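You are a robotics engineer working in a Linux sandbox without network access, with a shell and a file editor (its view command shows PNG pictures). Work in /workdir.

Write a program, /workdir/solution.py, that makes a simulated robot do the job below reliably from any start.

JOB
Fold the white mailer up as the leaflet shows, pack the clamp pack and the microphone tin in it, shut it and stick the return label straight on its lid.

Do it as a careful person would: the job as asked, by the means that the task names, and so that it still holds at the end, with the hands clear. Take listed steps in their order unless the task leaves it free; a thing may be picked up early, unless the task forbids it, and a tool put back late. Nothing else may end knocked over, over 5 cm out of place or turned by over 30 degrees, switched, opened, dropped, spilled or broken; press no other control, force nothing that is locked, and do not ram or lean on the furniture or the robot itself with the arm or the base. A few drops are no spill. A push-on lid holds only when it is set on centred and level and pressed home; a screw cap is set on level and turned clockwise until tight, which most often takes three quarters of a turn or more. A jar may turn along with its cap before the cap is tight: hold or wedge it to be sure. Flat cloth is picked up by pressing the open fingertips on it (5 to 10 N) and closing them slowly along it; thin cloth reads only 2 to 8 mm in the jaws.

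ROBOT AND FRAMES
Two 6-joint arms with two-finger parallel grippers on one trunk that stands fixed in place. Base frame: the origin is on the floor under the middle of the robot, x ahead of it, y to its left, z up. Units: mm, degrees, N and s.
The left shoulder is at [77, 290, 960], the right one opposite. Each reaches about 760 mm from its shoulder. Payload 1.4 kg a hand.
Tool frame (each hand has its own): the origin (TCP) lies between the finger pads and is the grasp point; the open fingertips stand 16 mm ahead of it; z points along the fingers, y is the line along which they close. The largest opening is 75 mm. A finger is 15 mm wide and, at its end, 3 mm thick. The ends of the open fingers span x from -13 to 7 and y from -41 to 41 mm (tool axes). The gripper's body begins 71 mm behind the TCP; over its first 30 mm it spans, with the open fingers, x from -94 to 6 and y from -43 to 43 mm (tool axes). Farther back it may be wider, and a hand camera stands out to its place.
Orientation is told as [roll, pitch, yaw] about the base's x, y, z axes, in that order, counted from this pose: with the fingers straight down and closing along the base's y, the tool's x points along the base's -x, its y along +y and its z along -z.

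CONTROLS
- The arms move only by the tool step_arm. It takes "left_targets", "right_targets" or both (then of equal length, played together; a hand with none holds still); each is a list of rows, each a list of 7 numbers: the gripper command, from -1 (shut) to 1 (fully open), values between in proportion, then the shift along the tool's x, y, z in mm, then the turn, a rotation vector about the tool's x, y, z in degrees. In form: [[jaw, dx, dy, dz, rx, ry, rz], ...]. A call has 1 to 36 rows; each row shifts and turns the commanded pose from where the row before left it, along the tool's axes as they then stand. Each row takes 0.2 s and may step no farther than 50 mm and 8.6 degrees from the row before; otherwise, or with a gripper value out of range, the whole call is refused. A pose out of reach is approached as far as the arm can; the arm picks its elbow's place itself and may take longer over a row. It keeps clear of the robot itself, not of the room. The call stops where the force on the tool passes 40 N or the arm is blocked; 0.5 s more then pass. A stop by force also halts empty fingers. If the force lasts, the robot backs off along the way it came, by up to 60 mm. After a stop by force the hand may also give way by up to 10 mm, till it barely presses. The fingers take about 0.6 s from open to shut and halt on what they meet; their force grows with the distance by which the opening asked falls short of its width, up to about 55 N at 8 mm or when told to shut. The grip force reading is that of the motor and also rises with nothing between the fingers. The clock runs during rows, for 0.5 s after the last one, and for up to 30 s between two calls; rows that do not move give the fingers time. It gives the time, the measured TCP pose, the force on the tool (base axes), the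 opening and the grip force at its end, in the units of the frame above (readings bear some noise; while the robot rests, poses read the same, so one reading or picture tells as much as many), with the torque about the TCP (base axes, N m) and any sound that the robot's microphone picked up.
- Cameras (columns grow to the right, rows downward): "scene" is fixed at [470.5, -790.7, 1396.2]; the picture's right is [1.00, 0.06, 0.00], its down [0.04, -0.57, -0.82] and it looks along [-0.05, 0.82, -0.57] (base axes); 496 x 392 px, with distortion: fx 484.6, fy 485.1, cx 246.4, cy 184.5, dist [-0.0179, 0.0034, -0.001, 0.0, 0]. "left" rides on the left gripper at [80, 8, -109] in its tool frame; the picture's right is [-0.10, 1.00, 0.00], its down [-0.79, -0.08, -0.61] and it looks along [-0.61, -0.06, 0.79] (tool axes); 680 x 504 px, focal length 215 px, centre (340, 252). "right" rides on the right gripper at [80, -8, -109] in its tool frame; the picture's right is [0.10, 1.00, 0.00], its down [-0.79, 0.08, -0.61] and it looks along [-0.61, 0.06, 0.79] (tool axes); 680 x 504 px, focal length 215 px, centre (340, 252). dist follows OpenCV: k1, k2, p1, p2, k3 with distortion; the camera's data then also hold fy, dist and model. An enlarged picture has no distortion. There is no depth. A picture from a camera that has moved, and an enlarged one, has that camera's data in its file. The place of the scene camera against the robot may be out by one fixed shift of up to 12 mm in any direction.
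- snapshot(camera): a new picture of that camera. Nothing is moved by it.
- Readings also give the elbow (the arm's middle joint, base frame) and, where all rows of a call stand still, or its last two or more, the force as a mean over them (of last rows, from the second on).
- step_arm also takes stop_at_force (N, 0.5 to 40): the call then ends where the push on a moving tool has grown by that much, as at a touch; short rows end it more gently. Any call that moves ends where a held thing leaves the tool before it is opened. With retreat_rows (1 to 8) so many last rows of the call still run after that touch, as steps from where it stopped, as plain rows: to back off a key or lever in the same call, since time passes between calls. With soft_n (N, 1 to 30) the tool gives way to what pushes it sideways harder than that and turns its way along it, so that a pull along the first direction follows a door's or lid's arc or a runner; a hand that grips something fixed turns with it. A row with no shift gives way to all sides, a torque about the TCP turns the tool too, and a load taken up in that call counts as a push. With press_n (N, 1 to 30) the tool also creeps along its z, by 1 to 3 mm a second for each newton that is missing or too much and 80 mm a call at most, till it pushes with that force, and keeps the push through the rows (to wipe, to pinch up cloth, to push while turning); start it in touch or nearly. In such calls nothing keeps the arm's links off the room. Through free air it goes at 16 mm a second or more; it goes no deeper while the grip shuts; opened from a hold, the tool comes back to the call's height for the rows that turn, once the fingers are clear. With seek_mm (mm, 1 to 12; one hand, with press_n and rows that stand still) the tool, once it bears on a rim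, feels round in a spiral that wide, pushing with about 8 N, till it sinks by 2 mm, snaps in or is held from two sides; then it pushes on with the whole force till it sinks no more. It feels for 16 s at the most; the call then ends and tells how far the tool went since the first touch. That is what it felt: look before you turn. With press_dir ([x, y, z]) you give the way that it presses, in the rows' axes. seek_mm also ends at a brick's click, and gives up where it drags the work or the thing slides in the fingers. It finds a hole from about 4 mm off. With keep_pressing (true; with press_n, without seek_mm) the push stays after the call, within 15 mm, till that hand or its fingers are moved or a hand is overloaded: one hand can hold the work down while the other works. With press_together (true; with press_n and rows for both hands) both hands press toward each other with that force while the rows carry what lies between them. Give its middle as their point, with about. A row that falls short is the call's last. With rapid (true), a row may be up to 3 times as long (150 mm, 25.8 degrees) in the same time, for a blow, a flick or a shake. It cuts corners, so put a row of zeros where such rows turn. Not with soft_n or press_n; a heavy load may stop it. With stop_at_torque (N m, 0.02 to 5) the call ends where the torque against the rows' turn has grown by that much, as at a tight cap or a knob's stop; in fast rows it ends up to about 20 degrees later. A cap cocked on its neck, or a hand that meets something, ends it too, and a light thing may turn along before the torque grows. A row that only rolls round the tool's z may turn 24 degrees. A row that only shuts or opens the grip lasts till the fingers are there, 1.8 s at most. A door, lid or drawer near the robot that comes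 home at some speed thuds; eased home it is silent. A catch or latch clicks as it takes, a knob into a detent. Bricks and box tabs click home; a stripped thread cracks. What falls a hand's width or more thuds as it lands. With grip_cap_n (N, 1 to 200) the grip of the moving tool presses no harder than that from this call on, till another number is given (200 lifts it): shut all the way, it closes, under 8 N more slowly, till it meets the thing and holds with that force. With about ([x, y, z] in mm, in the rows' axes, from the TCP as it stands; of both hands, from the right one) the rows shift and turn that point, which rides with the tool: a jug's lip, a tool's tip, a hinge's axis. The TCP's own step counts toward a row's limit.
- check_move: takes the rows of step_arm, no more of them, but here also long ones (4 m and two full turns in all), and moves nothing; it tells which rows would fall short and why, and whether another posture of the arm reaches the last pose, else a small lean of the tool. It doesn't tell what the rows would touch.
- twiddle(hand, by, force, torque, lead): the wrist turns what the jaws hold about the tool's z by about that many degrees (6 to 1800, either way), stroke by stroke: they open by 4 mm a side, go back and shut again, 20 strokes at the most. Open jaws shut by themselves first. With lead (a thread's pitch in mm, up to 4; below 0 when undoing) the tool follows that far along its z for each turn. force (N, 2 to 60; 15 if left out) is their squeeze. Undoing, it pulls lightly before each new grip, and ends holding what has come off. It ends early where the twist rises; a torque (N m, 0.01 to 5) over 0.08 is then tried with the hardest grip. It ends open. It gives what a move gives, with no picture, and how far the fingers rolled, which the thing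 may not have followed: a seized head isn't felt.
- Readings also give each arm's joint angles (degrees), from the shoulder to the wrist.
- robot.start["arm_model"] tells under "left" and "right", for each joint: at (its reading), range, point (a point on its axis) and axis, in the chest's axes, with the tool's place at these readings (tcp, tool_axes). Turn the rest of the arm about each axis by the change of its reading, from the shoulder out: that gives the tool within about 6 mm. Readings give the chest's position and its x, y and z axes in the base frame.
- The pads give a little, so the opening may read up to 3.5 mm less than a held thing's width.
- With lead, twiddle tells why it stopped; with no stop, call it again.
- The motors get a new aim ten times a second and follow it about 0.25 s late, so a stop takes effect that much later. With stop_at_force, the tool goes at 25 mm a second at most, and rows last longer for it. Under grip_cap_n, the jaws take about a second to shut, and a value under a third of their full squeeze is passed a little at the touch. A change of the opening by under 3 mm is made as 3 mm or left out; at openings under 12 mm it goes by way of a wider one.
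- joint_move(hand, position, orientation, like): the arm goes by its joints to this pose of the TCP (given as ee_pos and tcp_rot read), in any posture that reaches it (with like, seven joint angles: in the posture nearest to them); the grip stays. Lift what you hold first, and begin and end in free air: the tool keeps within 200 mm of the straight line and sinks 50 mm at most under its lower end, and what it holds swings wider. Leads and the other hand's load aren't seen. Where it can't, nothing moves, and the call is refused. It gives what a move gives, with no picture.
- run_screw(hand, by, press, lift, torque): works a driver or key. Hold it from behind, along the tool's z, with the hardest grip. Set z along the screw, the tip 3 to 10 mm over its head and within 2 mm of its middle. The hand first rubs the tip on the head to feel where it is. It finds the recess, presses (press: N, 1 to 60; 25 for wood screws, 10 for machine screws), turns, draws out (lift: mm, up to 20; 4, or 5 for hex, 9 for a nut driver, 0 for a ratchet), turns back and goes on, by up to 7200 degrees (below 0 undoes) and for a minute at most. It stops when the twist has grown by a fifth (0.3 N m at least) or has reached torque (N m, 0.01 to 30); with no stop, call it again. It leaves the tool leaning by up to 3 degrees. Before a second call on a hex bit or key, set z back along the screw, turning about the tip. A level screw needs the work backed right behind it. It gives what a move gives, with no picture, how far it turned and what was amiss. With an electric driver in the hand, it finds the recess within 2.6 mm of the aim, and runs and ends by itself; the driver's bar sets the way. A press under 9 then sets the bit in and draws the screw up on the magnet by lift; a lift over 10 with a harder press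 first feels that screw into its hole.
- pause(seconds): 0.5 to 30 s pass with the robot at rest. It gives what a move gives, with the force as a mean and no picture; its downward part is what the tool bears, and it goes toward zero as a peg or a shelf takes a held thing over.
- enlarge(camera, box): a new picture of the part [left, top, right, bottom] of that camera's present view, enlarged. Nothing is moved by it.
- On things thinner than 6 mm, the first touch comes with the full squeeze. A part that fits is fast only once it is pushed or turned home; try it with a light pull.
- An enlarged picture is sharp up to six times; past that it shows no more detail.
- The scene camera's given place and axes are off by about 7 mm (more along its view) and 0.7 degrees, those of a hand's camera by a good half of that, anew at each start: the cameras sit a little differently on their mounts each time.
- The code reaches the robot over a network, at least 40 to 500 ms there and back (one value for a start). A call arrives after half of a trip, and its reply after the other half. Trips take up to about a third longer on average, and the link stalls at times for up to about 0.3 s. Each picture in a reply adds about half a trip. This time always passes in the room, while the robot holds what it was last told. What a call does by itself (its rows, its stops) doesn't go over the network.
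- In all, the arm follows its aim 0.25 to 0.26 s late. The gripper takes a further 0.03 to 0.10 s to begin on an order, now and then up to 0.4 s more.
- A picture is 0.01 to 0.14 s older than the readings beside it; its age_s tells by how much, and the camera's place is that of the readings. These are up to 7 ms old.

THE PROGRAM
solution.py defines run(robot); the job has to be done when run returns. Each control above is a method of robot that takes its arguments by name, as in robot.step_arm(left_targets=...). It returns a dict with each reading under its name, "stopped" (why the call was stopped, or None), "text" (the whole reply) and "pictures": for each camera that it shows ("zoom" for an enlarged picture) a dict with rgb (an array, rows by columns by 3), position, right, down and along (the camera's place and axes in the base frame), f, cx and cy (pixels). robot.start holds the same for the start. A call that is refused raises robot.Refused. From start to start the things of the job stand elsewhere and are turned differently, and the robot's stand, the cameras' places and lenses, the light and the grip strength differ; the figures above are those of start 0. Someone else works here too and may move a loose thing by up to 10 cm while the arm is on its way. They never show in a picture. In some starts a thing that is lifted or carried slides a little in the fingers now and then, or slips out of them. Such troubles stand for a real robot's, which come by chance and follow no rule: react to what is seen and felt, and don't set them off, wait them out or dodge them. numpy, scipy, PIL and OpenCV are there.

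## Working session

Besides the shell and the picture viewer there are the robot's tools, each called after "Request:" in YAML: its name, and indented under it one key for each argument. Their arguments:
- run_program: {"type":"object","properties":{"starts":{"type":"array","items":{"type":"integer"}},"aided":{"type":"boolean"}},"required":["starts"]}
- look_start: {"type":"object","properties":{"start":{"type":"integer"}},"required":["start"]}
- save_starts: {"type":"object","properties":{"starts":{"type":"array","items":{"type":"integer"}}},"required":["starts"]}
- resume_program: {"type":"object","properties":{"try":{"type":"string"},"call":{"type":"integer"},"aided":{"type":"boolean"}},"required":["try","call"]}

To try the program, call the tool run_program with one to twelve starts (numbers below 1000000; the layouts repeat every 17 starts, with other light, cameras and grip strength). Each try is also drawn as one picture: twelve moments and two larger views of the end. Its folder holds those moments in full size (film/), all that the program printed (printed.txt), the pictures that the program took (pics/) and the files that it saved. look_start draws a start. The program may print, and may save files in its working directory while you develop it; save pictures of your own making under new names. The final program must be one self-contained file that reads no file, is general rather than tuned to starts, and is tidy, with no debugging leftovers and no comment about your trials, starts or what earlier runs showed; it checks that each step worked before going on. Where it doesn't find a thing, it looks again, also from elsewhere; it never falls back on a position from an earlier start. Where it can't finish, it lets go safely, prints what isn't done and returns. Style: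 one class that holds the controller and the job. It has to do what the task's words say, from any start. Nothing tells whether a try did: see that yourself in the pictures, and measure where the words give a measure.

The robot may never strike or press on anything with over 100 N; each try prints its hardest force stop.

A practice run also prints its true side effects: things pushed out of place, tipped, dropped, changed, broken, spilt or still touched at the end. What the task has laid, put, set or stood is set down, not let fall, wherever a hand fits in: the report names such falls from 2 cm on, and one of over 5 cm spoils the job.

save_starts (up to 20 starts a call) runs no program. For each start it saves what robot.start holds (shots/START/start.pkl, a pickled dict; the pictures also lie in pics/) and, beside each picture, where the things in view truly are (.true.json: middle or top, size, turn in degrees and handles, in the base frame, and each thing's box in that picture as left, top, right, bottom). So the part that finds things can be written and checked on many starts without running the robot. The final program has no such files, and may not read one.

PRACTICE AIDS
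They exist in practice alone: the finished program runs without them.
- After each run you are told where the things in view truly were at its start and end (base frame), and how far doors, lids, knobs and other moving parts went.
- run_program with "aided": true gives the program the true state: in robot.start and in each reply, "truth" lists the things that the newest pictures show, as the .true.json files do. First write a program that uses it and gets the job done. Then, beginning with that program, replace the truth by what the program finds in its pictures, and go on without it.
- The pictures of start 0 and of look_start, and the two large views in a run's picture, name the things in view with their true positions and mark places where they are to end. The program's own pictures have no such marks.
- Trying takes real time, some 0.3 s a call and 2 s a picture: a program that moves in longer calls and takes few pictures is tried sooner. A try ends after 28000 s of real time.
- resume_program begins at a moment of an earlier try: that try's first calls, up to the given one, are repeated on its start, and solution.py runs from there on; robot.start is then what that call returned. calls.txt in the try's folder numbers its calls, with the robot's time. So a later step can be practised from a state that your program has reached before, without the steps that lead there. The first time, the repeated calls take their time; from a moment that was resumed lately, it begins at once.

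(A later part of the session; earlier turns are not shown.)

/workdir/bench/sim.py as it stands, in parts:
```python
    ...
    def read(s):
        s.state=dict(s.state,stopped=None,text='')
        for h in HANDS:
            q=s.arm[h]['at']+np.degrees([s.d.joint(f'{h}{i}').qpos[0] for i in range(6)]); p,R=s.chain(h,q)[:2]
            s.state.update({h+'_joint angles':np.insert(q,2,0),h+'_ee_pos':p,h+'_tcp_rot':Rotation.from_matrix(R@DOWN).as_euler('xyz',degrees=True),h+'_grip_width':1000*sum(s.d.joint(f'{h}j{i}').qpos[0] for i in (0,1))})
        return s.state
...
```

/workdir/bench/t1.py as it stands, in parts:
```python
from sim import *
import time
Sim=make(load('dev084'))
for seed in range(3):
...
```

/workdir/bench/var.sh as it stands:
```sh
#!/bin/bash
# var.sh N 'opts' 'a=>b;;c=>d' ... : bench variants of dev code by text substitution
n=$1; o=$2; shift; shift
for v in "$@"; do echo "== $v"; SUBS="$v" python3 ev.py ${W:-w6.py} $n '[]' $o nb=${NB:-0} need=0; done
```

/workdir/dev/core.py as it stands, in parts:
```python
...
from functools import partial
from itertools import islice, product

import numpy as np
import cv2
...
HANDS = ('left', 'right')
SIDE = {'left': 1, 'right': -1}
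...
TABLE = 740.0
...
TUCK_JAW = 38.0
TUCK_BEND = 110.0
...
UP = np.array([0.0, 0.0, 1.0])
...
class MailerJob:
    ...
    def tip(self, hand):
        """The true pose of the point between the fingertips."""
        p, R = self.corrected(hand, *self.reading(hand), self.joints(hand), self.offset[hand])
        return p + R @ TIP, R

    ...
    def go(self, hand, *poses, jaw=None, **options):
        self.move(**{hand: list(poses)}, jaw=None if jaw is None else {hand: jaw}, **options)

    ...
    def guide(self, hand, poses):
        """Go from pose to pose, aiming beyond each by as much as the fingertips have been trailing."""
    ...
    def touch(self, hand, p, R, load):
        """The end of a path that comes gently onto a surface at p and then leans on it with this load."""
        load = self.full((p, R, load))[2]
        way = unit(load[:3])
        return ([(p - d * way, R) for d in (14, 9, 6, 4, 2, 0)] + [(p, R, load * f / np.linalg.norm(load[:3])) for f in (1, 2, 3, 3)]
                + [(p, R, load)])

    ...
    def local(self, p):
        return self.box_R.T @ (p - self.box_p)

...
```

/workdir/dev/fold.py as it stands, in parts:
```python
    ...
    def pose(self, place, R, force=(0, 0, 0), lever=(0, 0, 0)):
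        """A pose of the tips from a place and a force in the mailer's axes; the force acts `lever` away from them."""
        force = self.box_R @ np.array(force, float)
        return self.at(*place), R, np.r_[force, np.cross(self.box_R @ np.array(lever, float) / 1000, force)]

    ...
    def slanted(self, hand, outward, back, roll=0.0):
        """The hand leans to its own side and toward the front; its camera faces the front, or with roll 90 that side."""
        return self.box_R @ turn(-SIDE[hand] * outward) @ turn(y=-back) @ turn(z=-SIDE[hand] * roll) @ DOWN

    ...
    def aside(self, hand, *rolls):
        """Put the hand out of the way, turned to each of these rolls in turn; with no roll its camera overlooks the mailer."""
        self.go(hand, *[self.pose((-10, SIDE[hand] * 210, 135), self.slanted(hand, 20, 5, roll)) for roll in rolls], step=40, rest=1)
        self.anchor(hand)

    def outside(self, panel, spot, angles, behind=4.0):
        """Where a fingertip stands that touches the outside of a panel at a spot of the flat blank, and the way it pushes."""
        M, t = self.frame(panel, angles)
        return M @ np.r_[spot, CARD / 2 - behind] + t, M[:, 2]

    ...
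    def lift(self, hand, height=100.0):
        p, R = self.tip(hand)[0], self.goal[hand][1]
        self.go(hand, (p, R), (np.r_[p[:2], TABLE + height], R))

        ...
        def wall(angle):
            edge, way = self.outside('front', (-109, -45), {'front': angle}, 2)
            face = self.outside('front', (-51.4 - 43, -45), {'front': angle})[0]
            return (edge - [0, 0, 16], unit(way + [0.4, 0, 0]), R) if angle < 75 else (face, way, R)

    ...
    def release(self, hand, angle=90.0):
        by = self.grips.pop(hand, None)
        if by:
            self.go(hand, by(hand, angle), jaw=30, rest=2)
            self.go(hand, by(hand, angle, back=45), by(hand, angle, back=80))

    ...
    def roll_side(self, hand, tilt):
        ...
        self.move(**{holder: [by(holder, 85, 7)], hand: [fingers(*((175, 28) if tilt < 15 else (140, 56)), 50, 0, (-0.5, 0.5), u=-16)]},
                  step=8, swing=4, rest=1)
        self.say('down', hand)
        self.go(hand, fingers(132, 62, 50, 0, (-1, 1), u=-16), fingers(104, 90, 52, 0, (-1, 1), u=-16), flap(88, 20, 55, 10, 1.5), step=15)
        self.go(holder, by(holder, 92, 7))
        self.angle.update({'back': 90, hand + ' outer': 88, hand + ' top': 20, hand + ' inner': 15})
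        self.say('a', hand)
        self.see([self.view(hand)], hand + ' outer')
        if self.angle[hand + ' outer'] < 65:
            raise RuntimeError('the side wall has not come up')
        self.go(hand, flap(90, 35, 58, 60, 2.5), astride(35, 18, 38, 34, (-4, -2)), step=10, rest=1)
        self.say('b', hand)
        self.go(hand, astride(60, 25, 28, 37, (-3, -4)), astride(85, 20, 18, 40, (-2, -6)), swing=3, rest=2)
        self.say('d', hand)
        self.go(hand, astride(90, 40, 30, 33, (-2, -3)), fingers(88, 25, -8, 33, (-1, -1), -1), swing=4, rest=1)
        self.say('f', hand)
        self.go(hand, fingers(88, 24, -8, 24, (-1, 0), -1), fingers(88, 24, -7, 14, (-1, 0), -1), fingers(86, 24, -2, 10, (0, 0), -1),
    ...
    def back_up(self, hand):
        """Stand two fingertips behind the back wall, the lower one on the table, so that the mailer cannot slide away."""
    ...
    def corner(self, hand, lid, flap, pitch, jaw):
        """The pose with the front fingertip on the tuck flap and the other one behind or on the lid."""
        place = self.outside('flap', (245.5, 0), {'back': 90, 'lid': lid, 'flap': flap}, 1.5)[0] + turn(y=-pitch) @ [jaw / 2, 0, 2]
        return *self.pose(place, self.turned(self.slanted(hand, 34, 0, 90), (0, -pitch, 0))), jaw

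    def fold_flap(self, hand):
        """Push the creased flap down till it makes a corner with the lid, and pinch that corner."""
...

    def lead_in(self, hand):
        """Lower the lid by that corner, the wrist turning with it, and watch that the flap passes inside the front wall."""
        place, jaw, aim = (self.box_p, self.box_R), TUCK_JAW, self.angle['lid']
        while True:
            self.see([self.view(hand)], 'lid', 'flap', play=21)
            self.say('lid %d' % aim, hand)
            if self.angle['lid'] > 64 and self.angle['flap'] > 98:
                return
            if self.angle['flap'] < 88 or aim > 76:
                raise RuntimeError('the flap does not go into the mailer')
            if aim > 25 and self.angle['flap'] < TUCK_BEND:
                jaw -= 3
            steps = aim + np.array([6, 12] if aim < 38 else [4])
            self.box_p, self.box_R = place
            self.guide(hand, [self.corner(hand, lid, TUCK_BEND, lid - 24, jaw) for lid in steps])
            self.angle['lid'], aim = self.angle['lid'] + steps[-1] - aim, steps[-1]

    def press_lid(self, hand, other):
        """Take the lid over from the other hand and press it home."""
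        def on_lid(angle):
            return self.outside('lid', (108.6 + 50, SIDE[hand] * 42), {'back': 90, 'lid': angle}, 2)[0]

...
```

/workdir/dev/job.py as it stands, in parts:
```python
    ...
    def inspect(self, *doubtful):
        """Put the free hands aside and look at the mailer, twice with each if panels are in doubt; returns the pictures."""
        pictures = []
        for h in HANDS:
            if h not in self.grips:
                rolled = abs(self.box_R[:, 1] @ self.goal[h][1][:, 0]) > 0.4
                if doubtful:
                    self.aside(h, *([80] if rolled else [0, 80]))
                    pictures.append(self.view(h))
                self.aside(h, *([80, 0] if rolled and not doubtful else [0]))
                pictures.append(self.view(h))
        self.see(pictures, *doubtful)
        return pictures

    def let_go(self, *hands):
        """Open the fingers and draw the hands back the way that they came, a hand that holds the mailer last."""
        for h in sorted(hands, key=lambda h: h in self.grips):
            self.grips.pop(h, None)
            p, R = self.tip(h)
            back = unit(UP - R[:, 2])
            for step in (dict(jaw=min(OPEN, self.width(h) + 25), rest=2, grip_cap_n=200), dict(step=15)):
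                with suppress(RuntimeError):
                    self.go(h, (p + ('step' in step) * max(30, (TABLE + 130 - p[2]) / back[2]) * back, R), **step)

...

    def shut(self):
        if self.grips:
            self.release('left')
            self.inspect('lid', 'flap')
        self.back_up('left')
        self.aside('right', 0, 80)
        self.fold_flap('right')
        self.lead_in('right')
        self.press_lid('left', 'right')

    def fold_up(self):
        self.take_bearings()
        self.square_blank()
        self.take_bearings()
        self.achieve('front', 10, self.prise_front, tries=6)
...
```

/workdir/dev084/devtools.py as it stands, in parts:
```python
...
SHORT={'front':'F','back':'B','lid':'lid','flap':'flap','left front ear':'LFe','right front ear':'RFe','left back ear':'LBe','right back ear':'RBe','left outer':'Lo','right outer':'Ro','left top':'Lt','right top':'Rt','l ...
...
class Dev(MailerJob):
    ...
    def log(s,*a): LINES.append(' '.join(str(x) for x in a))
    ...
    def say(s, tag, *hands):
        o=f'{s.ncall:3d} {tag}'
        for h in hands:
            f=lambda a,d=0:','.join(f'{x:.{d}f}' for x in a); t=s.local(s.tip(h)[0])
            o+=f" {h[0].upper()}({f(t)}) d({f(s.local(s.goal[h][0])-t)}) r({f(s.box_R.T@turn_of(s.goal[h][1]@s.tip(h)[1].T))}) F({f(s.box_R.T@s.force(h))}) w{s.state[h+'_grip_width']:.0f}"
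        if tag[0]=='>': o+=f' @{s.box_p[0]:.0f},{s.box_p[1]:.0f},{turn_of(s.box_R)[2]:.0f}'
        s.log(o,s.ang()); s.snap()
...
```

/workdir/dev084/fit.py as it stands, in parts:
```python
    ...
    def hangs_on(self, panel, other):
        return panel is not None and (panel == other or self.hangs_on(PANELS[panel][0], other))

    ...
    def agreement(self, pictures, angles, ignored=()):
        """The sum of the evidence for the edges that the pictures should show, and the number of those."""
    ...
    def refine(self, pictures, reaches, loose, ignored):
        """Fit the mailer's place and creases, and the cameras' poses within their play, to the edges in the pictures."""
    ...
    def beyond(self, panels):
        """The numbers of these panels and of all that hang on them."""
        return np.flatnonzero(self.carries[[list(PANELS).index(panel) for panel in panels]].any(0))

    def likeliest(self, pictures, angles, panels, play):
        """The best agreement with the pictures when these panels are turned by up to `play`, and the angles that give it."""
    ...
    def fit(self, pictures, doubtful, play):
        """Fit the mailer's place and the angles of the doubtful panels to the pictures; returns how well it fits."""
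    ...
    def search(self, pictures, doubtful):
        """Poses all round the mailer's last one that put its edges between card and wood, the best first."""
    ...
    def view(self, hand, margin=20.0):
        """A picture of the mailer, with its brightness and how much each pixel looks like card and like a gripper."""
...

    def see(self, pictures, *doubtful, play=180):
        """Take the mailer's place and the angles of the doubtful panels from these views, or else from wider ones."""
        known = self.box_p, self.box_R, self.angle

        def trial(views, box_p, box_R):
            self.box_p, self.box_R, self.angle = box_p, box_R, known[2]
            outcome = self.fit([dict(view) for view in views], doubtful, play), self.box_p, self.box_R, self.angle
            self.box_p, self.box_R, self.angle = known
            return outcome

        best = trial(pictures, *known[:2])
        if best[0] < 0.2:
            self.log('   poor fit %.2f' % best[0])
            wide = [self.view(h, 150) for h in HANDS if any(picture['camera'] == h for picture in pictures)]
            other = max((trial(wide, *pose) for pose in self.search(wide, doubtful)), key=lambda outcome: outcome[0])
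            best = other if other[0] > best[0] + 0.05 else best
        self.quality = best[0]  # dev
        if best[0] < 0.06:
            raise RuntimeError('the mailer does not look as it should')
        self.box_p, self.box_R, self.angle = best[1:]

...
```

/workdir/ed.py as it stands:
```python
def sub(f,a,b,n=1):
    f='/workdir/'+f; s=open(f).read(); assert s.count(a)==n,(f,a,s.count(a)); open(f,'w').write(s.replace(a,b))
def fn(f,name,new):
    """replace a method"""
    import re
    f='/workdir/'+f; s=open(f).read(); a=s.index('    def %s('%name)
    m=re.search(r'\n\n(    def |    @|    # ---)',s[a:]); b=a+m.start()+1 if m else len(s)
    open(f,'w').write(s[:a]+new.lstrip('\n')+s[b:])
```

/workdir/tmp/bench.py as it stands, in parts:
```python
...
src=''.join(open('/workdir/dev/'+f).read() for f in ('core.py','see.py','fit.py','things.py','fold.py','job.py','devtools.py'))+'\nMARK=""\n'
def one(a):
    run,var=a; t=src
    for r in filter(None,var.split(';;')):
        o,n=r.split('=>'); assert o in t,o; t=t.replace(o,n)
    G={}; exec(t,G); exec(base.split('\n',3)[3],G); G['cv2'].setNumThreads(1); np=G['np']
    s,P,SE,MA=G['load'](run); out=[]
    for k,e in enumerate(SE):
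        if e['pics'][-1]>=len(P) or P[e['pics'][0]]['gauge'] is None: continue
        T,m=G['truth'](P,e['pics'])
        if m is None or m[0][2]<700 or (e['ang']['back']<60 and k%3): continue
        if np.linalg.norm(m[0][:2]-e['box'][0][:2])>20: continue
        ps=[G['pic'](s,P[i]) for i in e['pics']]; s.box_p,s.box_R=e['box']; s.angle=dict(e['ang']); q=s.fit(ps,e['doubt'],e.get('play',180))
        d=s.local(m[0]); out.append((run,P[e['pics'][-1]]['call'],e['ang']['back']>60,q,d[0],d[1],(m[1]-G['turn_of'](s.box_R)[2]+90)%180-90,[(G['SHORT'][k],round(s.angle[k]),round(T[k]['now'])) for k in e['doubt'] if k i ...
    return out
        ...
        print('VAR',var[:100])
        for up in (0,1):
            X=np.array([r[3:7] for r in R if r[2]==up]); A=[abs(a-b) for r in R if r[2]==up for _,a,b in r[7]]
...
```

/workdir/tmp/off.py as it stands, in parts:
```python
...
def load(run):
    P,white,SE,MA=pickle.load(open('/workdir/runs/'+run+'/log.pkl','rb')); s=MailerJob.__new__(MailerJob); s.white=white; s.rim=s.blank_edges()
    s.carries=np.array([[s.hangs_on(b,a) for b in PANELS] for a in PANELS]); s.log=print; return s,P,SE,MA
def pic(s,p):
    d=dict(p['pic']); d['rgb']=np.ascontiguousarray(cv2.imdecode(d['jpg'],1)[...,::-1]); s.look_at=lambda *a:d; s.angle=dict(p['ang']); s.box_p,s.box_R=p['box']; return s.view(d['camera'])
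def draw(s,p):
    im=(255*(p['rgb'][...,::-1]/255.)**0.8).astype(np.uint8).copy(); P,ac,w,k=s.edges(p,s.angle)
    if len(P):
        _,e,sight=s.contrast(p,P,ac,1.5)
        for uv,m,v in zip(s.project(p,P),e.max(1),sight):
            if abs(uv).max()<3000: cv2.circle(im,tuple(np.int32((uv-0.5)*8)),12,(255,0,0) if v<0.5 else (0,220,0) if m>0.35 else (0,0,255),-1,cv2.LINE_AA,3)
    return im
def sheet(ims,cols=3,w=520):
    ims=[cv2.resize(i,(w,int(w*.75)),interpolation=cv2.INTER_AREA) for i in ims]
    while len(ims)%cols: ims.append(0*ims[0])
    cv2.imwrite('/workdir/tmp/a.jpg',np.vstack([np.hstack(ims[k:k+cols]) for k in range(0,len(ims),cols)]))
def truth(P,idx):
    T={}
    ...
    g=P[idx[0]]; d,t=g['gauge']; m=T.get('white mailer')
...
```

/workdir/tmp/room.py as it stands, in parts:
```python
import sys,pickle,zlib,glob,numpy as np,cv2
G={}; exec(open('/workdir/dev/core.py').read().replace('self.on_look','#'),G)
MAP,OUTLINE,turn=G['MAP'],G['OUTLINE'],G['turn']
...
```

View /workdir/tmp/a.jpg

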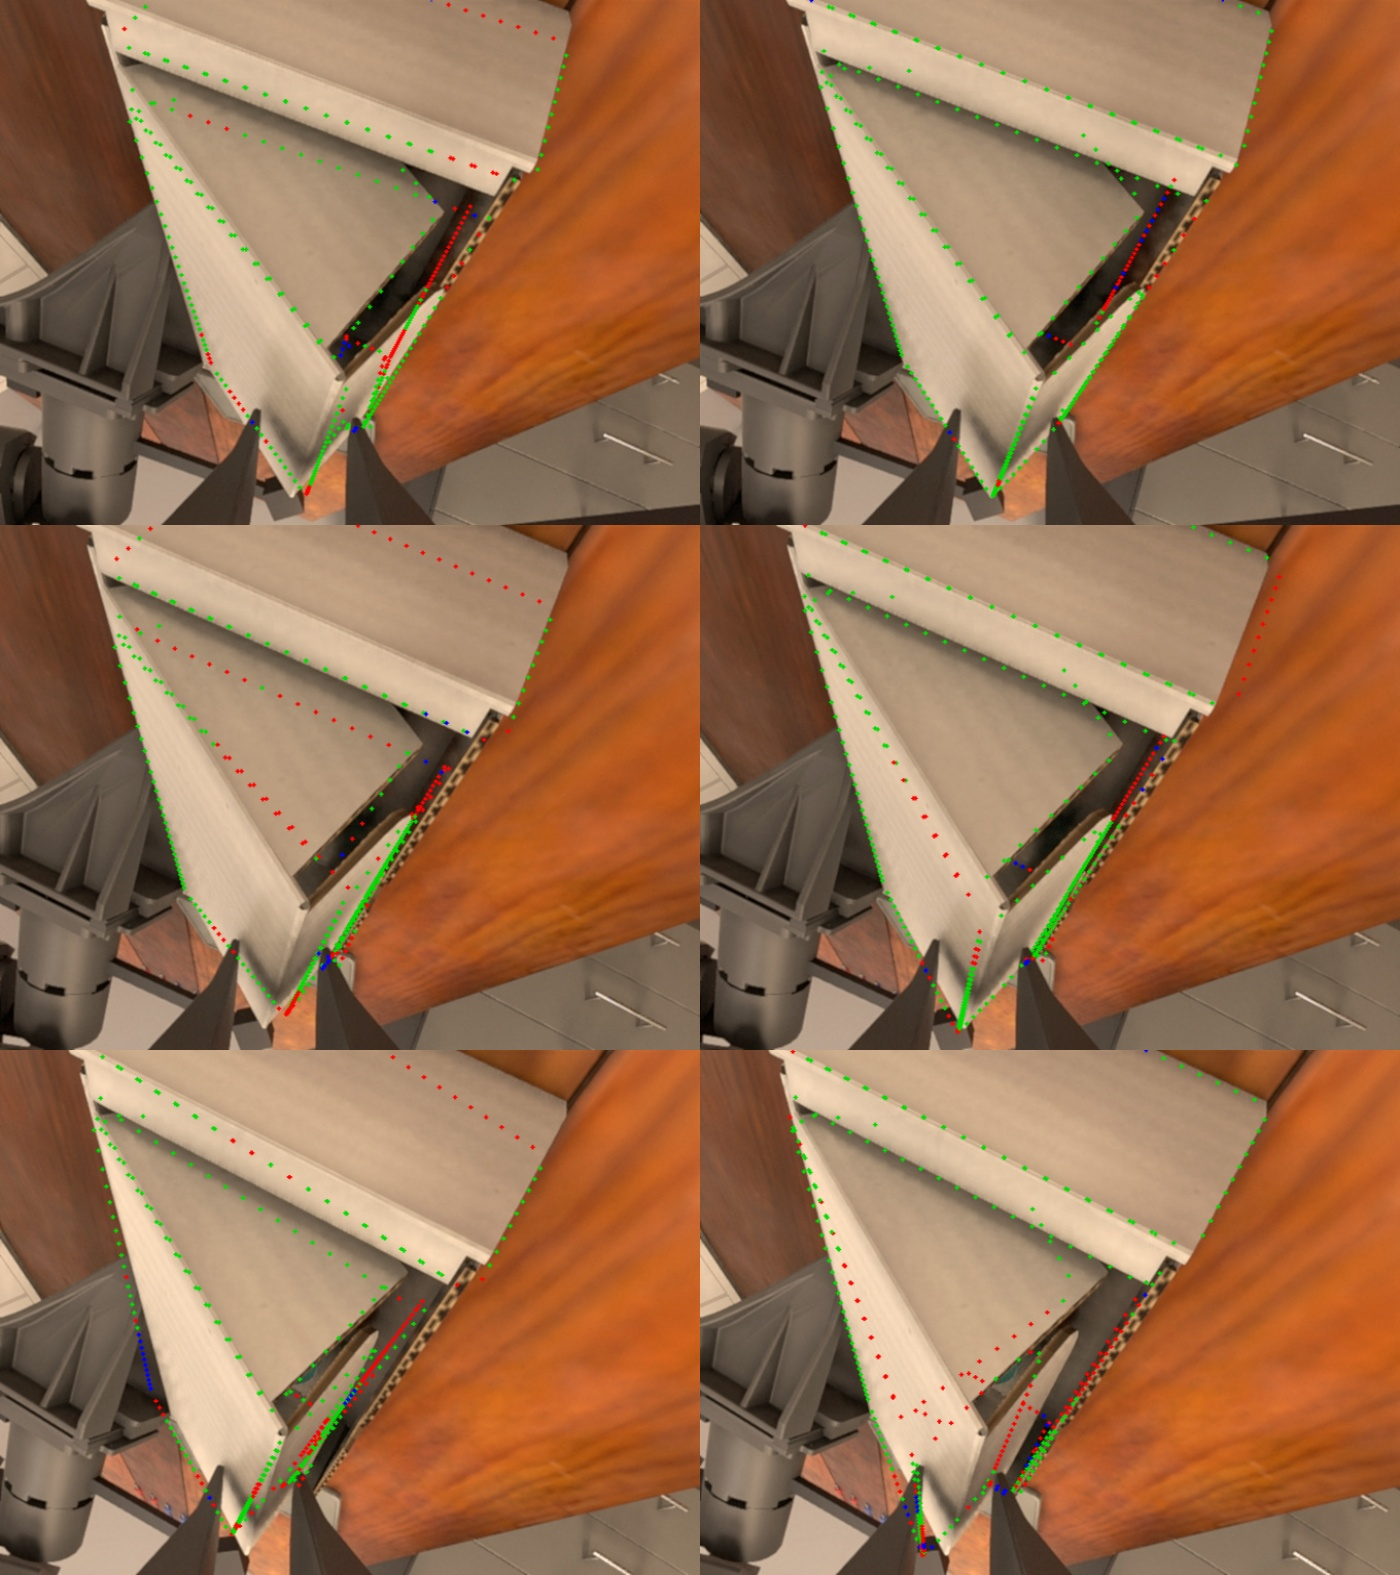

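```bash
cd /workdir; python3 - <<'E'
from ed import *
fn('dev/fit.py','fit','''    def fit(self, pictures, doubtful, play, box_p, box_R, reaches=(20, 14, 10, 6, 4, 3)):
        """Fit the mailer's place and the doubtful panels to the pictures, from this pose; returns the agreement and the outcome."""
        known = self.box_p, self.box_R, self.angle
        pictures, self.box_p, self.box_R = [dict(picture) for picture in pictures], box_p, box_R
        self.refine(pictures, reaches, (), self.beyond(doubtful))
        outcomes = []
        for reaches in ((5, 3, 2, 2), (10, 7, 5, 3, 2, 2))[:1 + bool(doubtful)]:
            if doubtful:
                self.angle = self.likeliest(pictures, {**self.angle, **{panel: known[2][panel] for panel in doubtful}}, doubtful, play)[1]
            self.refine(pictures, reaches, doubtful, ())
            total, count = self.agreement(pictures, self.angle)
            angles = {**known[2], **{panel: self.angle[panel] for panel in ('front', 'back', *doubtful)}}
            outcomes.append((total / max(count, 30), self.box_p, self.box_R, angles))
        self.box_p, self.box_R, self.angle = known
        return max(outcomes, key=itemgetter(0))
''')
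fn('dev/fit.py','see','''    def see(self, pictures, *doubtful, play=180):
        """Take the mailer's place and the angles of the doubtful panels from these views, or else from wider ones."""
        start = doubtful, play, self.box_p, self.box_R
        best = max(self.fit(pictures, *start), self.fit(pictures, *start, reaches=()), key=itemgetter(0))
        if best[0] < 0.2:
            self.log('   poor fit %.2f' % best[0])
            wide = [self.view(h, 150) for h in HANDS if any(picture['camera'] == h for picture in pictures)]
            other = max((self.fit(wide, doubtful, play, *pose) for pose in self.search(wide, doubtful)), key=itemgetter(0))
            best = other if other[0] > best[0] + 0.05 else best
        self.quality = best[0]  # dev
        if best[0] < 0.06:
            raise RuntimeError('the mailer does not look as it should')
        self.box_p, self.box_R, self.angle = best[1:]
''')
sub('dev/core.py','from itertools import islice, product\n','from itertools import islice, product\nfrom operator import itemgetter\n')
sub('tmp/bench.py',"q=s.fit(ps,e['doubt'],e.get('play',180))","s.search=lambda *a:[(s.box_p,s.box_R)]; s.view=lambda h,*a:[p for p in ps if p['camera']==h][0]; s.log=lambda *a:0\n        try: s.see(ps,*e['doubt'],play=e.get('play',180))\n        except RuntimeError: pass\n        q=s.quality; del s.view")
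sub('tmp/bench.py',"        if np.linalg.norm(m[0][:2]-e['box'][0][:2])>20: continue\n","        if np.linalg.norm(m[0][:2]-e['box'][0][:2])>20 or (os.environ.get('D') and os.environ['D'] not in e['doubt']): continue\n")
E
grep -n "self.fit(" dev/*.py | grep -v "^dev/e\|fold_" ; time D=lid V=1 python3 tmp/bench.py '084*,085*,086*,087*,088*,089*,090*,091*' '' 
```

```text
dev/fit.py:177:        best = max(self.fit(pictures, *start), self.fit(pictures, *start, reaches=()), key=itemgetter(0))
dev/fit.py:181:            other = max((self.fit(wide, doubtful, play, *pose) for pose in self.search(wide, doubtful)), key=itemgetter(0))
VAR Traceback (most recent call last):
  File "/workdir/tmp/bench.py", line 31, in <module>
    print('  up' if up else '  flat',len(X),'q %.2f p10 %.2f'%(X[:,0].mean(),np.percentile(X[:,0],10)),'rms',np.sqrt((X[:,1:]**2).mean(0)).round(2),'max',np.abs(X[:,1:]).max(0).round(1),'ang med %.1f >8: %d/%d'%(np.median(A),sum(a>8 for a in A),len(A)))
                                                               ~^^^^^
IndexError: too many indices for array: array is 1-dimensional, but 2 were indexed

real	3m1.426s
user	5m46.484s
sys	0m0.364s
```

```bash
cd /workdir; python3 - <<'E'
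from ed import *
sub('tmp/bench.py',"        for up in (0,1):","        for up in sorted({r[2] for r in R}):")
sub('tmp/bench.py',"def one(a):","import time\ndef one(a):")
fn('dev/fit.py','fit','''    def fit(self, pictures, doubtful, play, box_p, box_R, coarse=(20, 14, 10, 6, 4, 3)):
        """Fit the mailer's place and the doubtful panels to the pictures, from this pose; returns the agreement and the outcome."""
        known = self.box_p, self.box_R, self.angle
        pictures, self.box_p, self.box_R = [dict(picture) for picture in pictures], box_p, box_R
        self.refine(pictures, coarse, (), self.beyond(doubtful))
        if doubtful:
            self.angle = self.likeliest(pictures, self.angle, doubtful, play)[1]
        outcomes = []
        for reaches in ((5, 3, 2, 2), (12, 8, 5, 3, 2, 2))[:1 + bool(doubtful)]:
            self.refine(pictures, reaches, doubtful, ())
            total, count = self.agreement(pictures, self.angle)
            angles = {**known[2], **{panel: self.angle[panel] for panel in ('front', 'back', *doubtful)}}
            outcomes.append((total / max(count, 30), self.box_p, self.box_R, angles))
        self.box_p, self.box_R, self.angle = known
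        return max(outcomes, key=itemgetter(0))
''')
sub('dev/fit.py',"""        start = doubtful, play, self.box_p, self.box_R
        best = max(self.fit(pictures, *start), self.fit(pictures, *start, reaches=()), key=itemgetter(0))
""","""        start = doubtful, play, self.box_p, self.box_R
        best = self.fit(pictures, *start)
        if len(pictures) == 1 or best[0] < 0.3:
            best = max(best, self.fit(pictures, *start, coarse=()), key=itemgetter(0))
""")
E
time D=lid V=1 python3 tmp/bench.py '084*,085*,086*,087*,088*,089*,090*,091*' '' 
```

```text
VAR 
  up 110 q 0.35 p10 0.27 rms [2.08 1.97 1.15] max [12.8  5.1 10.7] ang med 1.0 >8: 14/192
    084_start136 546 0.27 -2 1 0 [('lid', 3, 3), ('flap', 83, 34)]
    084_start136 548 0.27 -1 2 -0 [('lid', 2, 3), ('flap', 79, 32)]
    084_start136 550 0.27 -1 -0 -0 [('lid', 3, 3), ('flap', 127, 33)]
    084_start136 552 0.27 -1 1 -0 [('lid', 4, 4), ('flap', 111, 35)]
    084_start136 554 0.27 -1 0 -0 [('lid', 5, 5), ('flap', 96, 39)]
    084_start136 566 0.28 3 -1 -1 [('lid', 1, 1), ('flap', 66, 45)]
    084_start137 521 0.36 0 5 -1 [('lid', 14, 12), ('flap', 111, 109)]
    084_start137 527 0.41 1 5 -1 [('lid', 49, 47), ('flap', 94, 93)]
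    084_start142 543 0.28 0 2 -1 [('lid', 2, 2), ('flap', 128, 34)]
    084_start142 545 0.09 -13 -1 -11 [('lid', 20, 1), ('flap', 93, 31)]
    084_start142 548 0.30 -1 4 -1 [('lid', 3, 0), ('flap', 132, 31)]
    084_start142 584 0.35 -0 5 -1 [('lid', 38, 35), ('flap', 81, 81)]
    084_start142 599 0.25 1 -2 -0 [('lid', 35, 45), ('flap', 45, 52)]
    088_start137 578 0.28 -4 -2 1 [('lid', 92, 42), ('flap', 84, 53)]
    089_start137 553 0.35 -2 0 -0 [('lid', 62, 61), ('flap', 97, 57)]
    090_start137 543 0.31 5 2 -1 [('lid', 3, 2), ('flap', 47, 47)]
real	1m11.422s
user	2m18.409s
sys	0m0.276s
```

```bash
cd /workdir; cat > tmp/t2.py <<'E'
exec(open('/workdir/tmp/off.py').read())
s,P,SE,MA=load(sys.argv[1]); ims=[]
for e in SE:
    if P[e['pics'][-1]]['call']!=int(sys.argv[2]): continue
    T,m=truth(P,e['pics']); ps=[pic(s,P[i]) for i in e['pics']]; s.box_p,s.box_R=e['box']; s.angle=dict(e['ang']); print({SHORT[k]:round(v) for k,v in s.angle.items()},s.local(m[0]))
    s.refine(ps,(20,14,10,6,4,3),(),s.beyond(e['doubt'])); print(s.local(m[0]),{SHORT[k]:round(v) for k,v in s.angle.items()}); k=e['doubt'][0]
    print([(a,round(s.agreement(ps,{**s.angle,k:a},s.beyond(e['doubt'][1:]))[0])) for a in range(-15,109,3)])
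    s.angle.update({k:T[k]['now'] for k in e['doubt'] if k in T}); ims+=[draw(s,p) for p in ps]; print(s.agreement(ps,s.angle))
sheet(ims,2,640)
E
python3 tmp/t2.py 088_start137 578
```

```text
Traceback (most recent call last):
  File "/workdir/tmp/t2.py", line 5, in <module>
    T,m=truth(P,e['pics']); ps=[pic(s,P[i]) for i in e['pics']]; s.box_p,s.box_R=e['box']; s.angle=dict(e['ang']); print({SHORT[k]:round(v) for k,v in s.angle.items()},s.local(m[0]))
                                                                                                                          ~~~~~^^^
KeyError: 'base'
```

View /workdir/tmp/a.jpg

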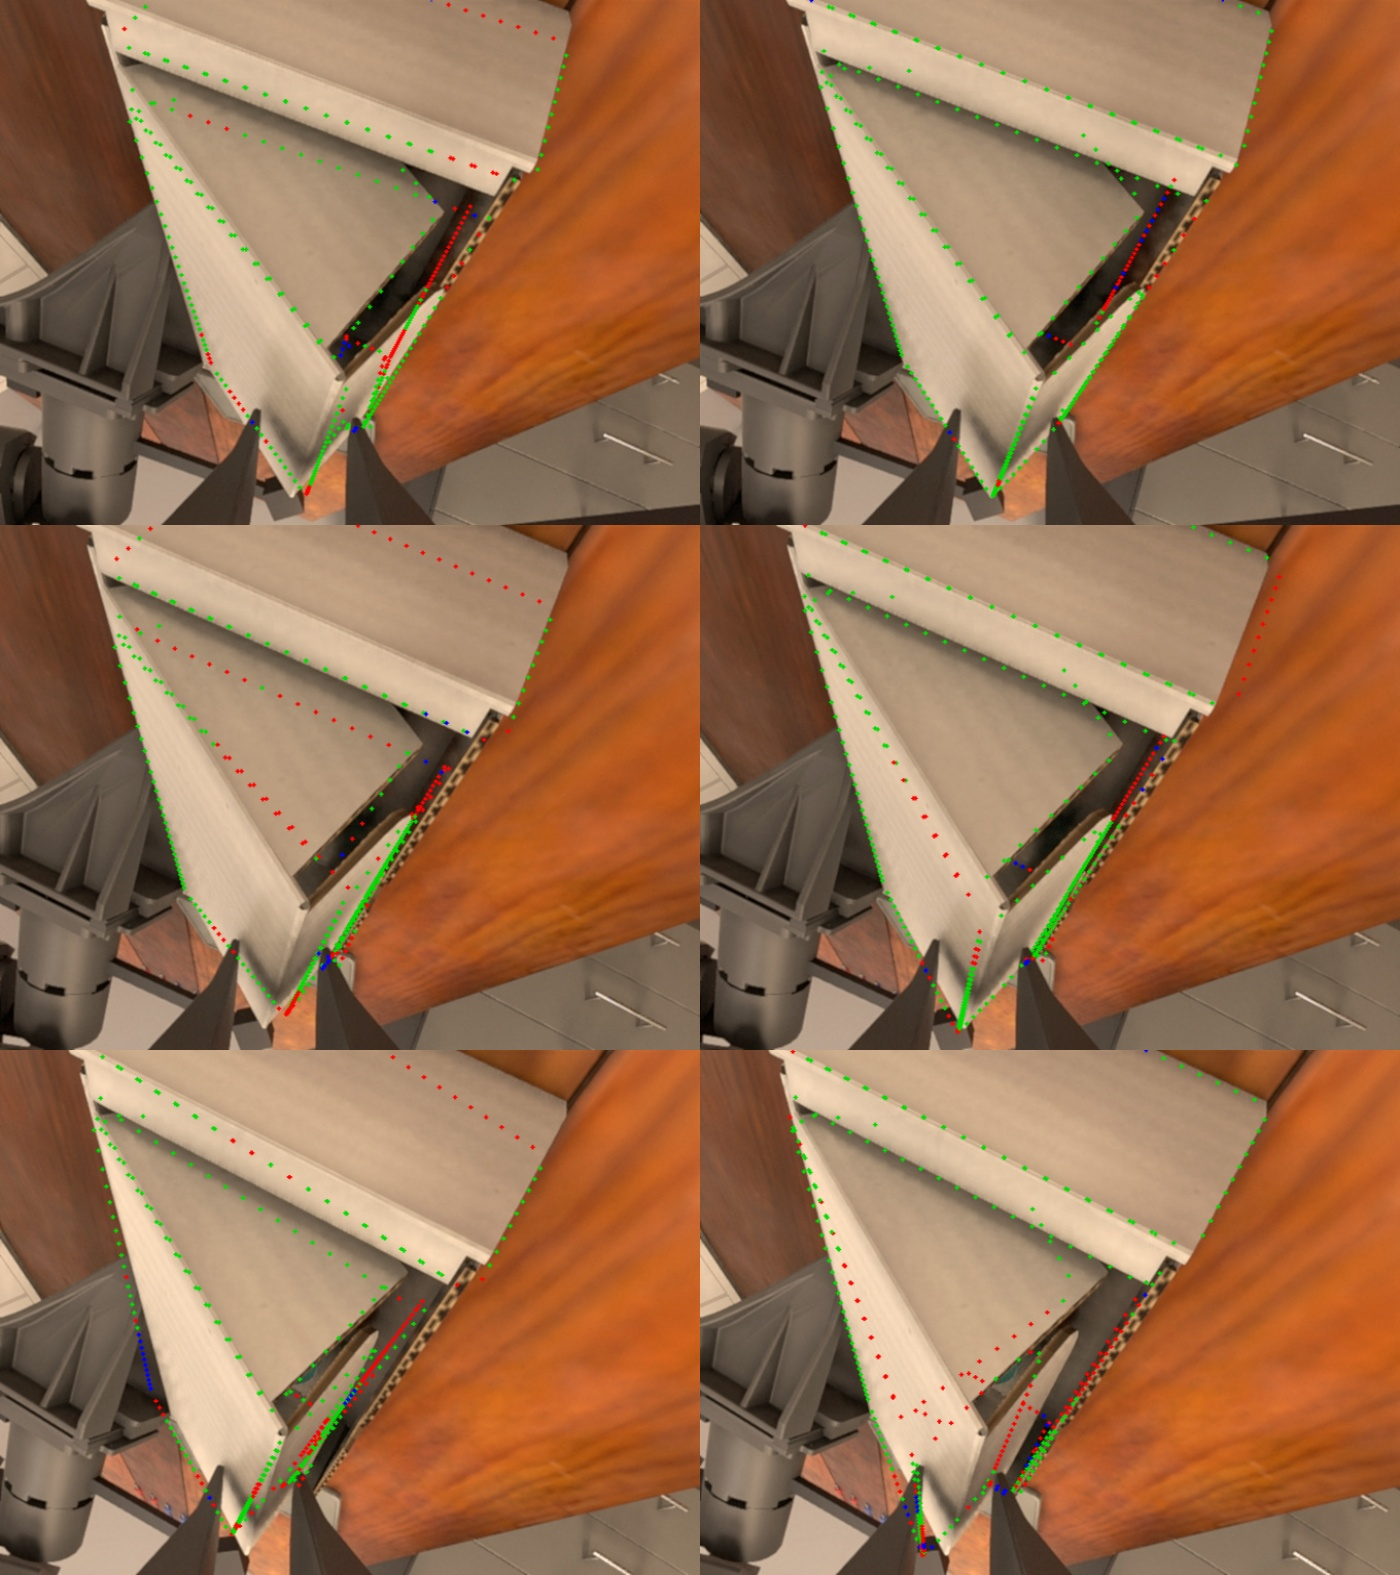

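```bash
cd /workdir; sed -i "s/SHORT\[k\]:round/SHORT.get(k):round/g" tmp/t2.py; python3 tmp/t2.py 088_start137 578
```

```text
{None: 0, 'F': 89, 'B': 91, 'lid': 58, 'flap': 52, 'LFe': 89, 'LBe': 89, 'Lo': 87, 'Lt': 82, 'Li': 98, 'Lw': 89, 'RFe': 89, 'RBe': 89, 'Ro': 88, 'Rt': 82, 'Ri': 98, 'Rw': 89} [-0.7 -3.8  1. ]
[-0. -3.  1.] {None: 0, 'F': 91, 'B': 89, 'lid': 58, 'flap': 52, 'LFe': 89, 'LBe': 89, 'Lo': 87, 'Lt': 84, 'Li': 98, 'Lw': 89, 'RFe': 89, 'RBe': 89, 'Ro': 87, 'Rt': 84, 'Ri': 98, 'Rw': 89}
[(-15, 123), (-12, 128), (-9, 132), (-6, 132), (-3, 134), (0, 131), (3, 130), (6, 130), (9, 131), (12, 140), (15, 143), (18, 153), (21, 165), (24, 180), (27, 190), (30, 215), (33, 222), (36, 244), (39, 244), (42, 226), (45, 233), (48, 217), (51, 192), (54, 177), (57, 173), (60, 167), (63, 168), (66, 163), (69, 160), (72, 166), (75, 165), (78, 166), (81, 169), (84, 178), (87, 196), (90, 229), (93, 237), (96, 216), (99, 208), (102, 204), (105, 204), (108, 204)]
(np.float64(215.24801650272275), np.float64(904.7608768999585))
```

View /workdir/tmp/a.jpg

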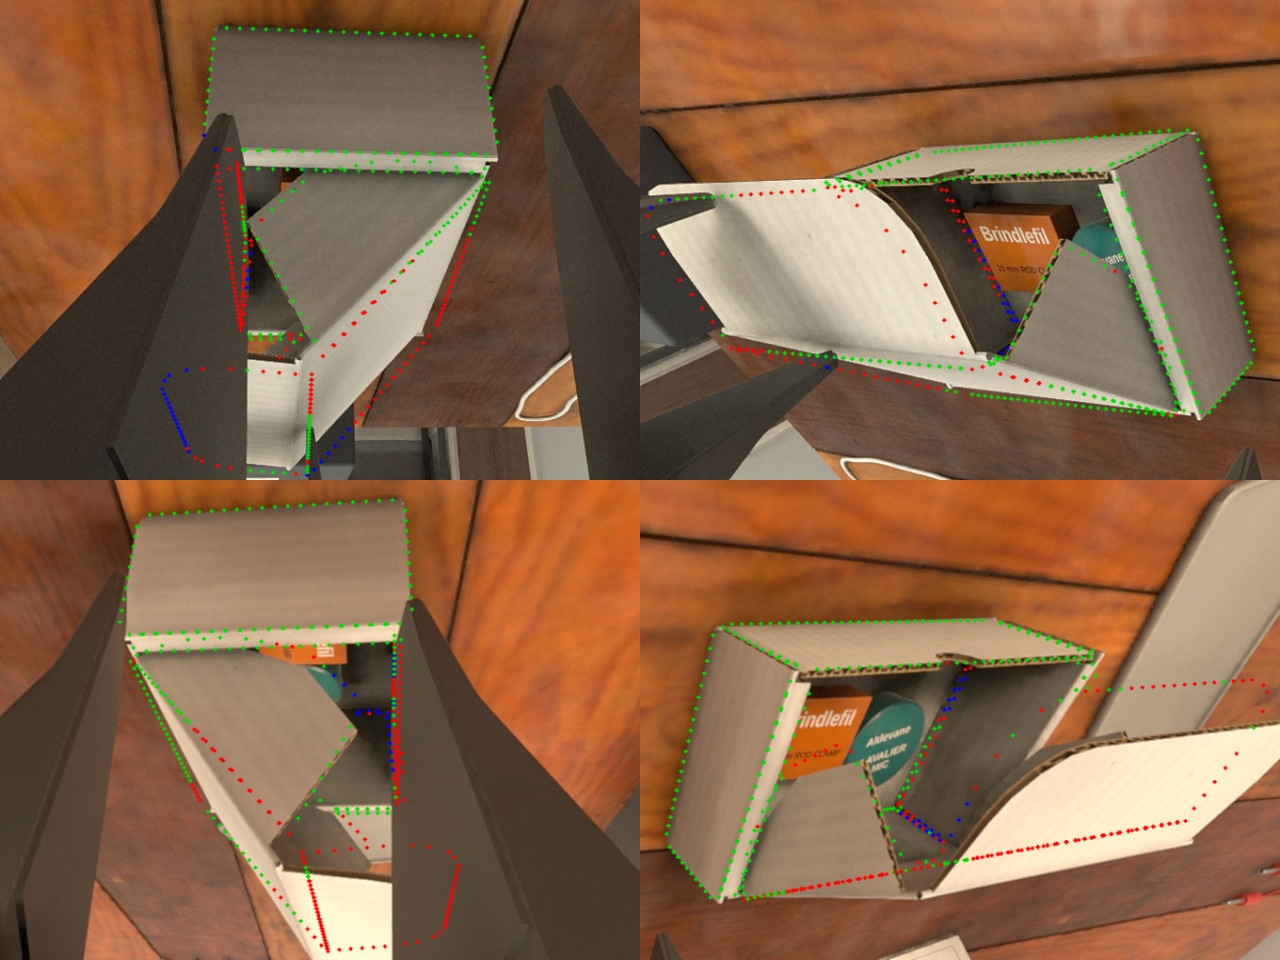

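```bash
cd /workdir; python3 - <<'E'
from ed import *
fn('dev/fit.py','likeliest','''    def likeliest(self, pictures, angles, panels, play):
        """The sets of angles that agree best with the pictures when these panels are turned by up to `play`, with their scores."""
        panel, *rest = panels
        tried = [{**angles, panel: a} for a in range(-60 if 'ear' in panel else -15, 160 if panel == 'flap' else 109, 3)
                 if abs(a - angles[panel]) <= play]
        scores = np.array([self.agreement(pictures, trial, self.beyond(rest))[0] for trial in tried])
        peaks = [k for k in np.argsort(-scores) if scores[k] == scores[max(k - 4, 0):k + 5].max()]
        if not rest:
            return [(scores[k], tried[k]) for k in peaks[:2]]
        found = [self.likeliest(pictures, tried[k], rest, play)[0] for k in peaks[:3 if self.hangs_on(rest[0], panel) else 1]]
        return sorted(found, key=itemgetter(0), reverse=True)
''')
fn('dev/fit.py','fit','''    def fit(self, pictures, doubtful, play, box_p, box_R, coarse=(20, 14, 10, 6, 4, 3)):
        """Fit the mailer's place and the doubtful panels to the pictures, from this pose; returns the agreement and the outcome."""
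        known, outcomes = (self.box_p, self.box_R, self.angle), []
        pictures, self.box_p, self.box_R = [dict(picture) for picture in pictures], box_p, box_R
        self.refine(pictures, coarse, (), self.beyond(doubtful))
        place = self.box_p, self.box_R
        for _, self.angle in self.likeliest(pictures, self.angle, doubtful, play) if doubtful else [(0, self.angle)]:
            views, (self.box_p, self.box_R) = [dict(picture) for picture in pictures], place
            for reaches in ((5, 3, 2, 2), (12, 8, 5, 3, 2, 2))[:1 + bool(doubtful)]:
                self.refine(views, reaches, doubtful, ())
                total, count = self.agreement(views, self.angle)
                angles = {**known[2], **{panel: self.angle[panel] for panel in ('front', 'back', *doubtful)}}
                outcomes.append((total, total / max(count, 30), self.box_p, self.box_R, angles))
        self.box_p, self.box_R, self.angle = known
        return max(outcomes, key=itemgetter(0))[1:]
''')
E
time D=lid V=1 python3 tmp/bench.py '085*,086*,087*,088*,089*,090*,091*' '' ; time V=1 python3 tmp/bench.py '083_start12[13],084_start13[69]' ''
```

```text
VAR 
  up 45 q 0.37 p10 0.31 rms [1.91 1.95 0.56] max [5.4 4.  1.4] ang med 1.0 >8: 6/76
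    086_start137 542 0.27 -2 -2 1 [('lid', 90, 40), ('flap', 86, 49)]
    088_start137 578 0.28 -4 -2 1 [('lid', 92, 42), ('flap', 84, 53)]
    089_start137 553 0.35 -2 0 -0 [('lid', 62, 61), ('flap', 97, 57)]
    090_start137 543 0.31 5 2 -1 [('lid', 3, 2), ('flap', 47, 47)]
    091_start137 550 0.33 -0 -2 1 [('lid', 60, 58), ('flap', 106, 116)]
VAR 
  flat 32 q 0.44 p10 0.40 rms [1.7  1.75 0.27] max [3.5 4.4 0.6] ang med 0.0 >8: 0/15
  up 122 q 0.27 p10 0.16 rms [2.03 2.98 0.46] max [14.8 15.6  1.3] ang med 1.0 >8: 10/81
    083_start121 424 0.33 4 -5 -0 []
    083_start121 592 0.35 -0 5 -0 [('lid', 11, 11), ('flap', 134, 134)]
    083_start121 608 0.12 -15 6 -1 [('lid', 23, 6), ('flap', 154, 147)]
    083_start121 687 0.38 -1 5 -1 [('lid', 53, 51), ('flap', 122, 122)]
    083_start121 704 0.34 -1 0 -0 [('lid', 69, 69), ('flap', 92, 104)]
    083_start123 362 0.17 -2 1 -0 [('Lo', 63, 88)]
    083_start123 396 0.24 -1 -5 -1 [('Ro', 89, 90)]
    083_start123 514 0.16 2 -5 -0 []
    083_start123 528 0.16 1 -5 -0 []
    084_start136 546 0.27 -2 1 0 [('lid', 3, 3), ('flap', 83, 34)]
    084_start136 548 0.27 -1 2 -0 [('lid', 2, 3), ('flap', 79, 32)]
    084_start136 550 0.27 -1 -0 -0 [('lid', 3, 3), ('flap', 127, 33)]
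    084_start136 552 0.27 -1 1 -0 [('lid', 4, 4), ('flap', 111, 35)]
    084_start136 554 0.27 -1 0 -0 [('lid', 5, 5), ('flap', 96, 39)]
    084_start136 566 0.28 3 -1 -1 [('lid', 2, 1), ('flap', 66, 45)]
    084_start139 329 0.20 1 1 0 [('Lo', 67, 90)]
    084_start139 565 0.02 6 -13 -0 []
    084_start139 582 0.03 6 -16 -0 []
real	0m34.295s
user	1m0.624s
sys	0m0.193s

real	1m12.817s
user	2m11.989s
sys	0m0.235s
```

```bash
cd /workdir; cat > tmp/t3.py <<'E'
exec(open('/workdir/tmp/off.py').read())
s,P,SE,MA=load(sys.argv[1]); ims=[]
for e in SE:
    if P[e['pics'][-1]]['call']!=int(sys.argv[2]): continue
    for i in e['pics']:
        T,m=truth(P,[i]); p=pic(s,P[i]); s.box_p,s.box_R=e['box']; s.angle=dict(e['ang']); s.angle.update(lid=40,flap=52)
        s.refine([p],(12,8,5,3,2,2),e['doubt'],()); t,c=s.agreement([p],s.angle)
        print(P[i]['cam'],{k:T[k]['now'] for k in ('lid','flap','back') if k in T},'fit',round(s.angle['lid']),round(s.angle['flap']),round(s.angle['back']),round(t),round(c),s.local(m[0]))
E
python3 tmp/t3.py 088_start137 578; python3 tmp/t3.py 086_start137 542
```

```text
left {'lid': 42.5, 'flap': 53.1, 'back': 91.2} fit 43 52 91 70 223 [2.9 3.7 1. ]
left {'lid': 42.4, 'flap': 53.1, 'back': 91.2} fit 43 53 91 86 215 [0.4 1.  1. ]
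right {} fit 35 50 91 70 216 [-0.8 -3.8  1. ]
right {} fit 35 49 91 103 267 [-2.1 -2.2  1. ]
left {'lid': 40.5, 'flap': 49.2, 'back': 91.1} fit 41 46 91 70 224 [3. 5. 1.]
left {'lid': 40.3, 'flap': 49.2, 'back': 91.1} fit 43 51 89 88 213 [ 1.7 -0.1  1. ]
right {} fit 33 47 91 73 193 [-0.  -4.7  1. ]
right {} fit 34 47 90 101 264 [-1.4 -1.6  1. ]
```

```bash
cd /workdir; python3 - <<'E'
from ed import *
fn('dev/fold.py','lead_in','''    def lead_in(self, hand):
        """Lower the lid by that corner, the wrist turning with it, and watch that the flap passes inside the front wall."""
        place, jaw, aim = (self.box_p, self.box_R), TUCK_JAW, self.angle['lid']
        while True:
            self.see([self.view(hand)], 'lid', 'flap', play=24)
            self.say('lid %d' % aim, hand)
            lid, flap = self.angle['lid'], self.angle['flap']
            if lid > 65 and flap > 98 and self.tip(hand)[0][2] < TABLE + 90:
                return
            if flap < (96 if lid > 58 else 80) or aim > 76:
                raise RuntimeError('the flap does not go into the mailer')
            if flap < np.interp(lid, [30, 45, 55, 60], [100, TUCK_BEND, TUCK_BEND, 102]):
                jaw -= 3
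            steps = aim + np.array([5, 10] if lid < 42 else [3] if lid > 50 and flap < 104 else [4])
            self.box_p, self.box_R = place
            self.guide(hand, [self.corner(hand, step, TUCK_BEND, step - 24, jaw) for step in steps])
            self.angle['lid'], aim = lid + steps[-1] - aim, steps[-1]
''')
fn('dev/fold.py','press_lid','''    def on_lid(self, hand, angle, press=0.0):
        place = self.outside('lid', (158.6, SIDE[hand] * 42), {'back': 90, 'lid': angle}, 2)[0]
        return self.pose(place, self.slanted(hand, 30, 8), -press * UP)

    def press_lid(self, hand, other=None):
        """Set the fingertips on the lid, so that the other hand can let go of it, and press it home."""
        p, R, load = self.on_lid(hand, self.angle['lid'], 4)
        self.go(hand, (p + self.box_R @ [10, SIDE[hand] * 20, 50], R), *self.touch(hand, p, R, load), jaw=0, rest=1)
        self.say('taken', hand)
        if other:
            p, R = self.tip(other)[0], self.goal[other][1]
            self.go(other, (p - 15 * R[:, 2], R, [], 45), (p - 45 * R[:, 2] + 35 * UP, R), step=10)
        for press in (6, 10, 15):
            self.go(hand, self.on_lid(hand, 90, press), step=5, rest=2)
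            self.say('press', hand)
        self.lift(hand, 130)
        self.angle.update({'lid': 90, 'flap': 88})
''')
fn('dev/job.py','shut','''    def shut(self):
        if self.grips:
            self.release('left')
            self.inspect('lid', 'flap')
        if self.angle['lid'] > 62:
            return self.press_lid('left')
        self.back_up('left')
        self.aside('right', 0, 80)
        self.fold_flap('right')
        self.lead_in('right')
        p, R = self.tip('left')[0], self.goal['left'][1]
        self.go('left', (p, R), (p + self.box_R @ [12, 0, 10], R), self.pose((78, 50, 110), R))
        self.press_lid('left', 'right')
''')
sub('dev/job.py',"max(30, (TABLE + 130","max(60, (TABLE + 130")
sub('dev/job.py',"""        for h in HANDS:
            if h not in self.grips:
                rolled""","""        for h in sorted(HANDS, key=lambda h: abs(self.local(self.tip(h)[0])[1])):
            if h not in self.grips:
                rolled""")
sub('dev/fold.py',"if self.angle[hand + ' outer'] < 65:","if self.angle[hand + ' outer'] < 50:")
E
cd bench; ./var.sh 60 "lid=(-3,1) rest=(42,50)" ""; ./var.sh 40 "lid=(34,45) rest=(45,68)" "" "start[0] + 4, 20)=>start[0] - 2, 20)" "start[0] + 4, 20)=>start[0] - 8, 20)"
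```

```text
== 
in 55/60, good 55; peak [110. 114. 117. 122.] dx [-9.  1. 17.] tilt 3.0 calls 37.0
== 
in 35/40, good 35; peak [105. 112. 116. 118.] dx [-5.  3. 24.] tilt 2.0 calls 31.0
== start[0] + 4, 20)=>start[0] - 2, 20)
in 38/40, good 38; peak [107. 114. 117. 118.] dx [-5.  3. 14.] tilt 3.0 calls 32.0
== start[0] + 4, 20)=>start[0] - 8, 20)
in 40/40, good 40; peak [108. 114. 118. 121.] dx [-5.  3. 19.] tilt 4.0 calls 34.0
```

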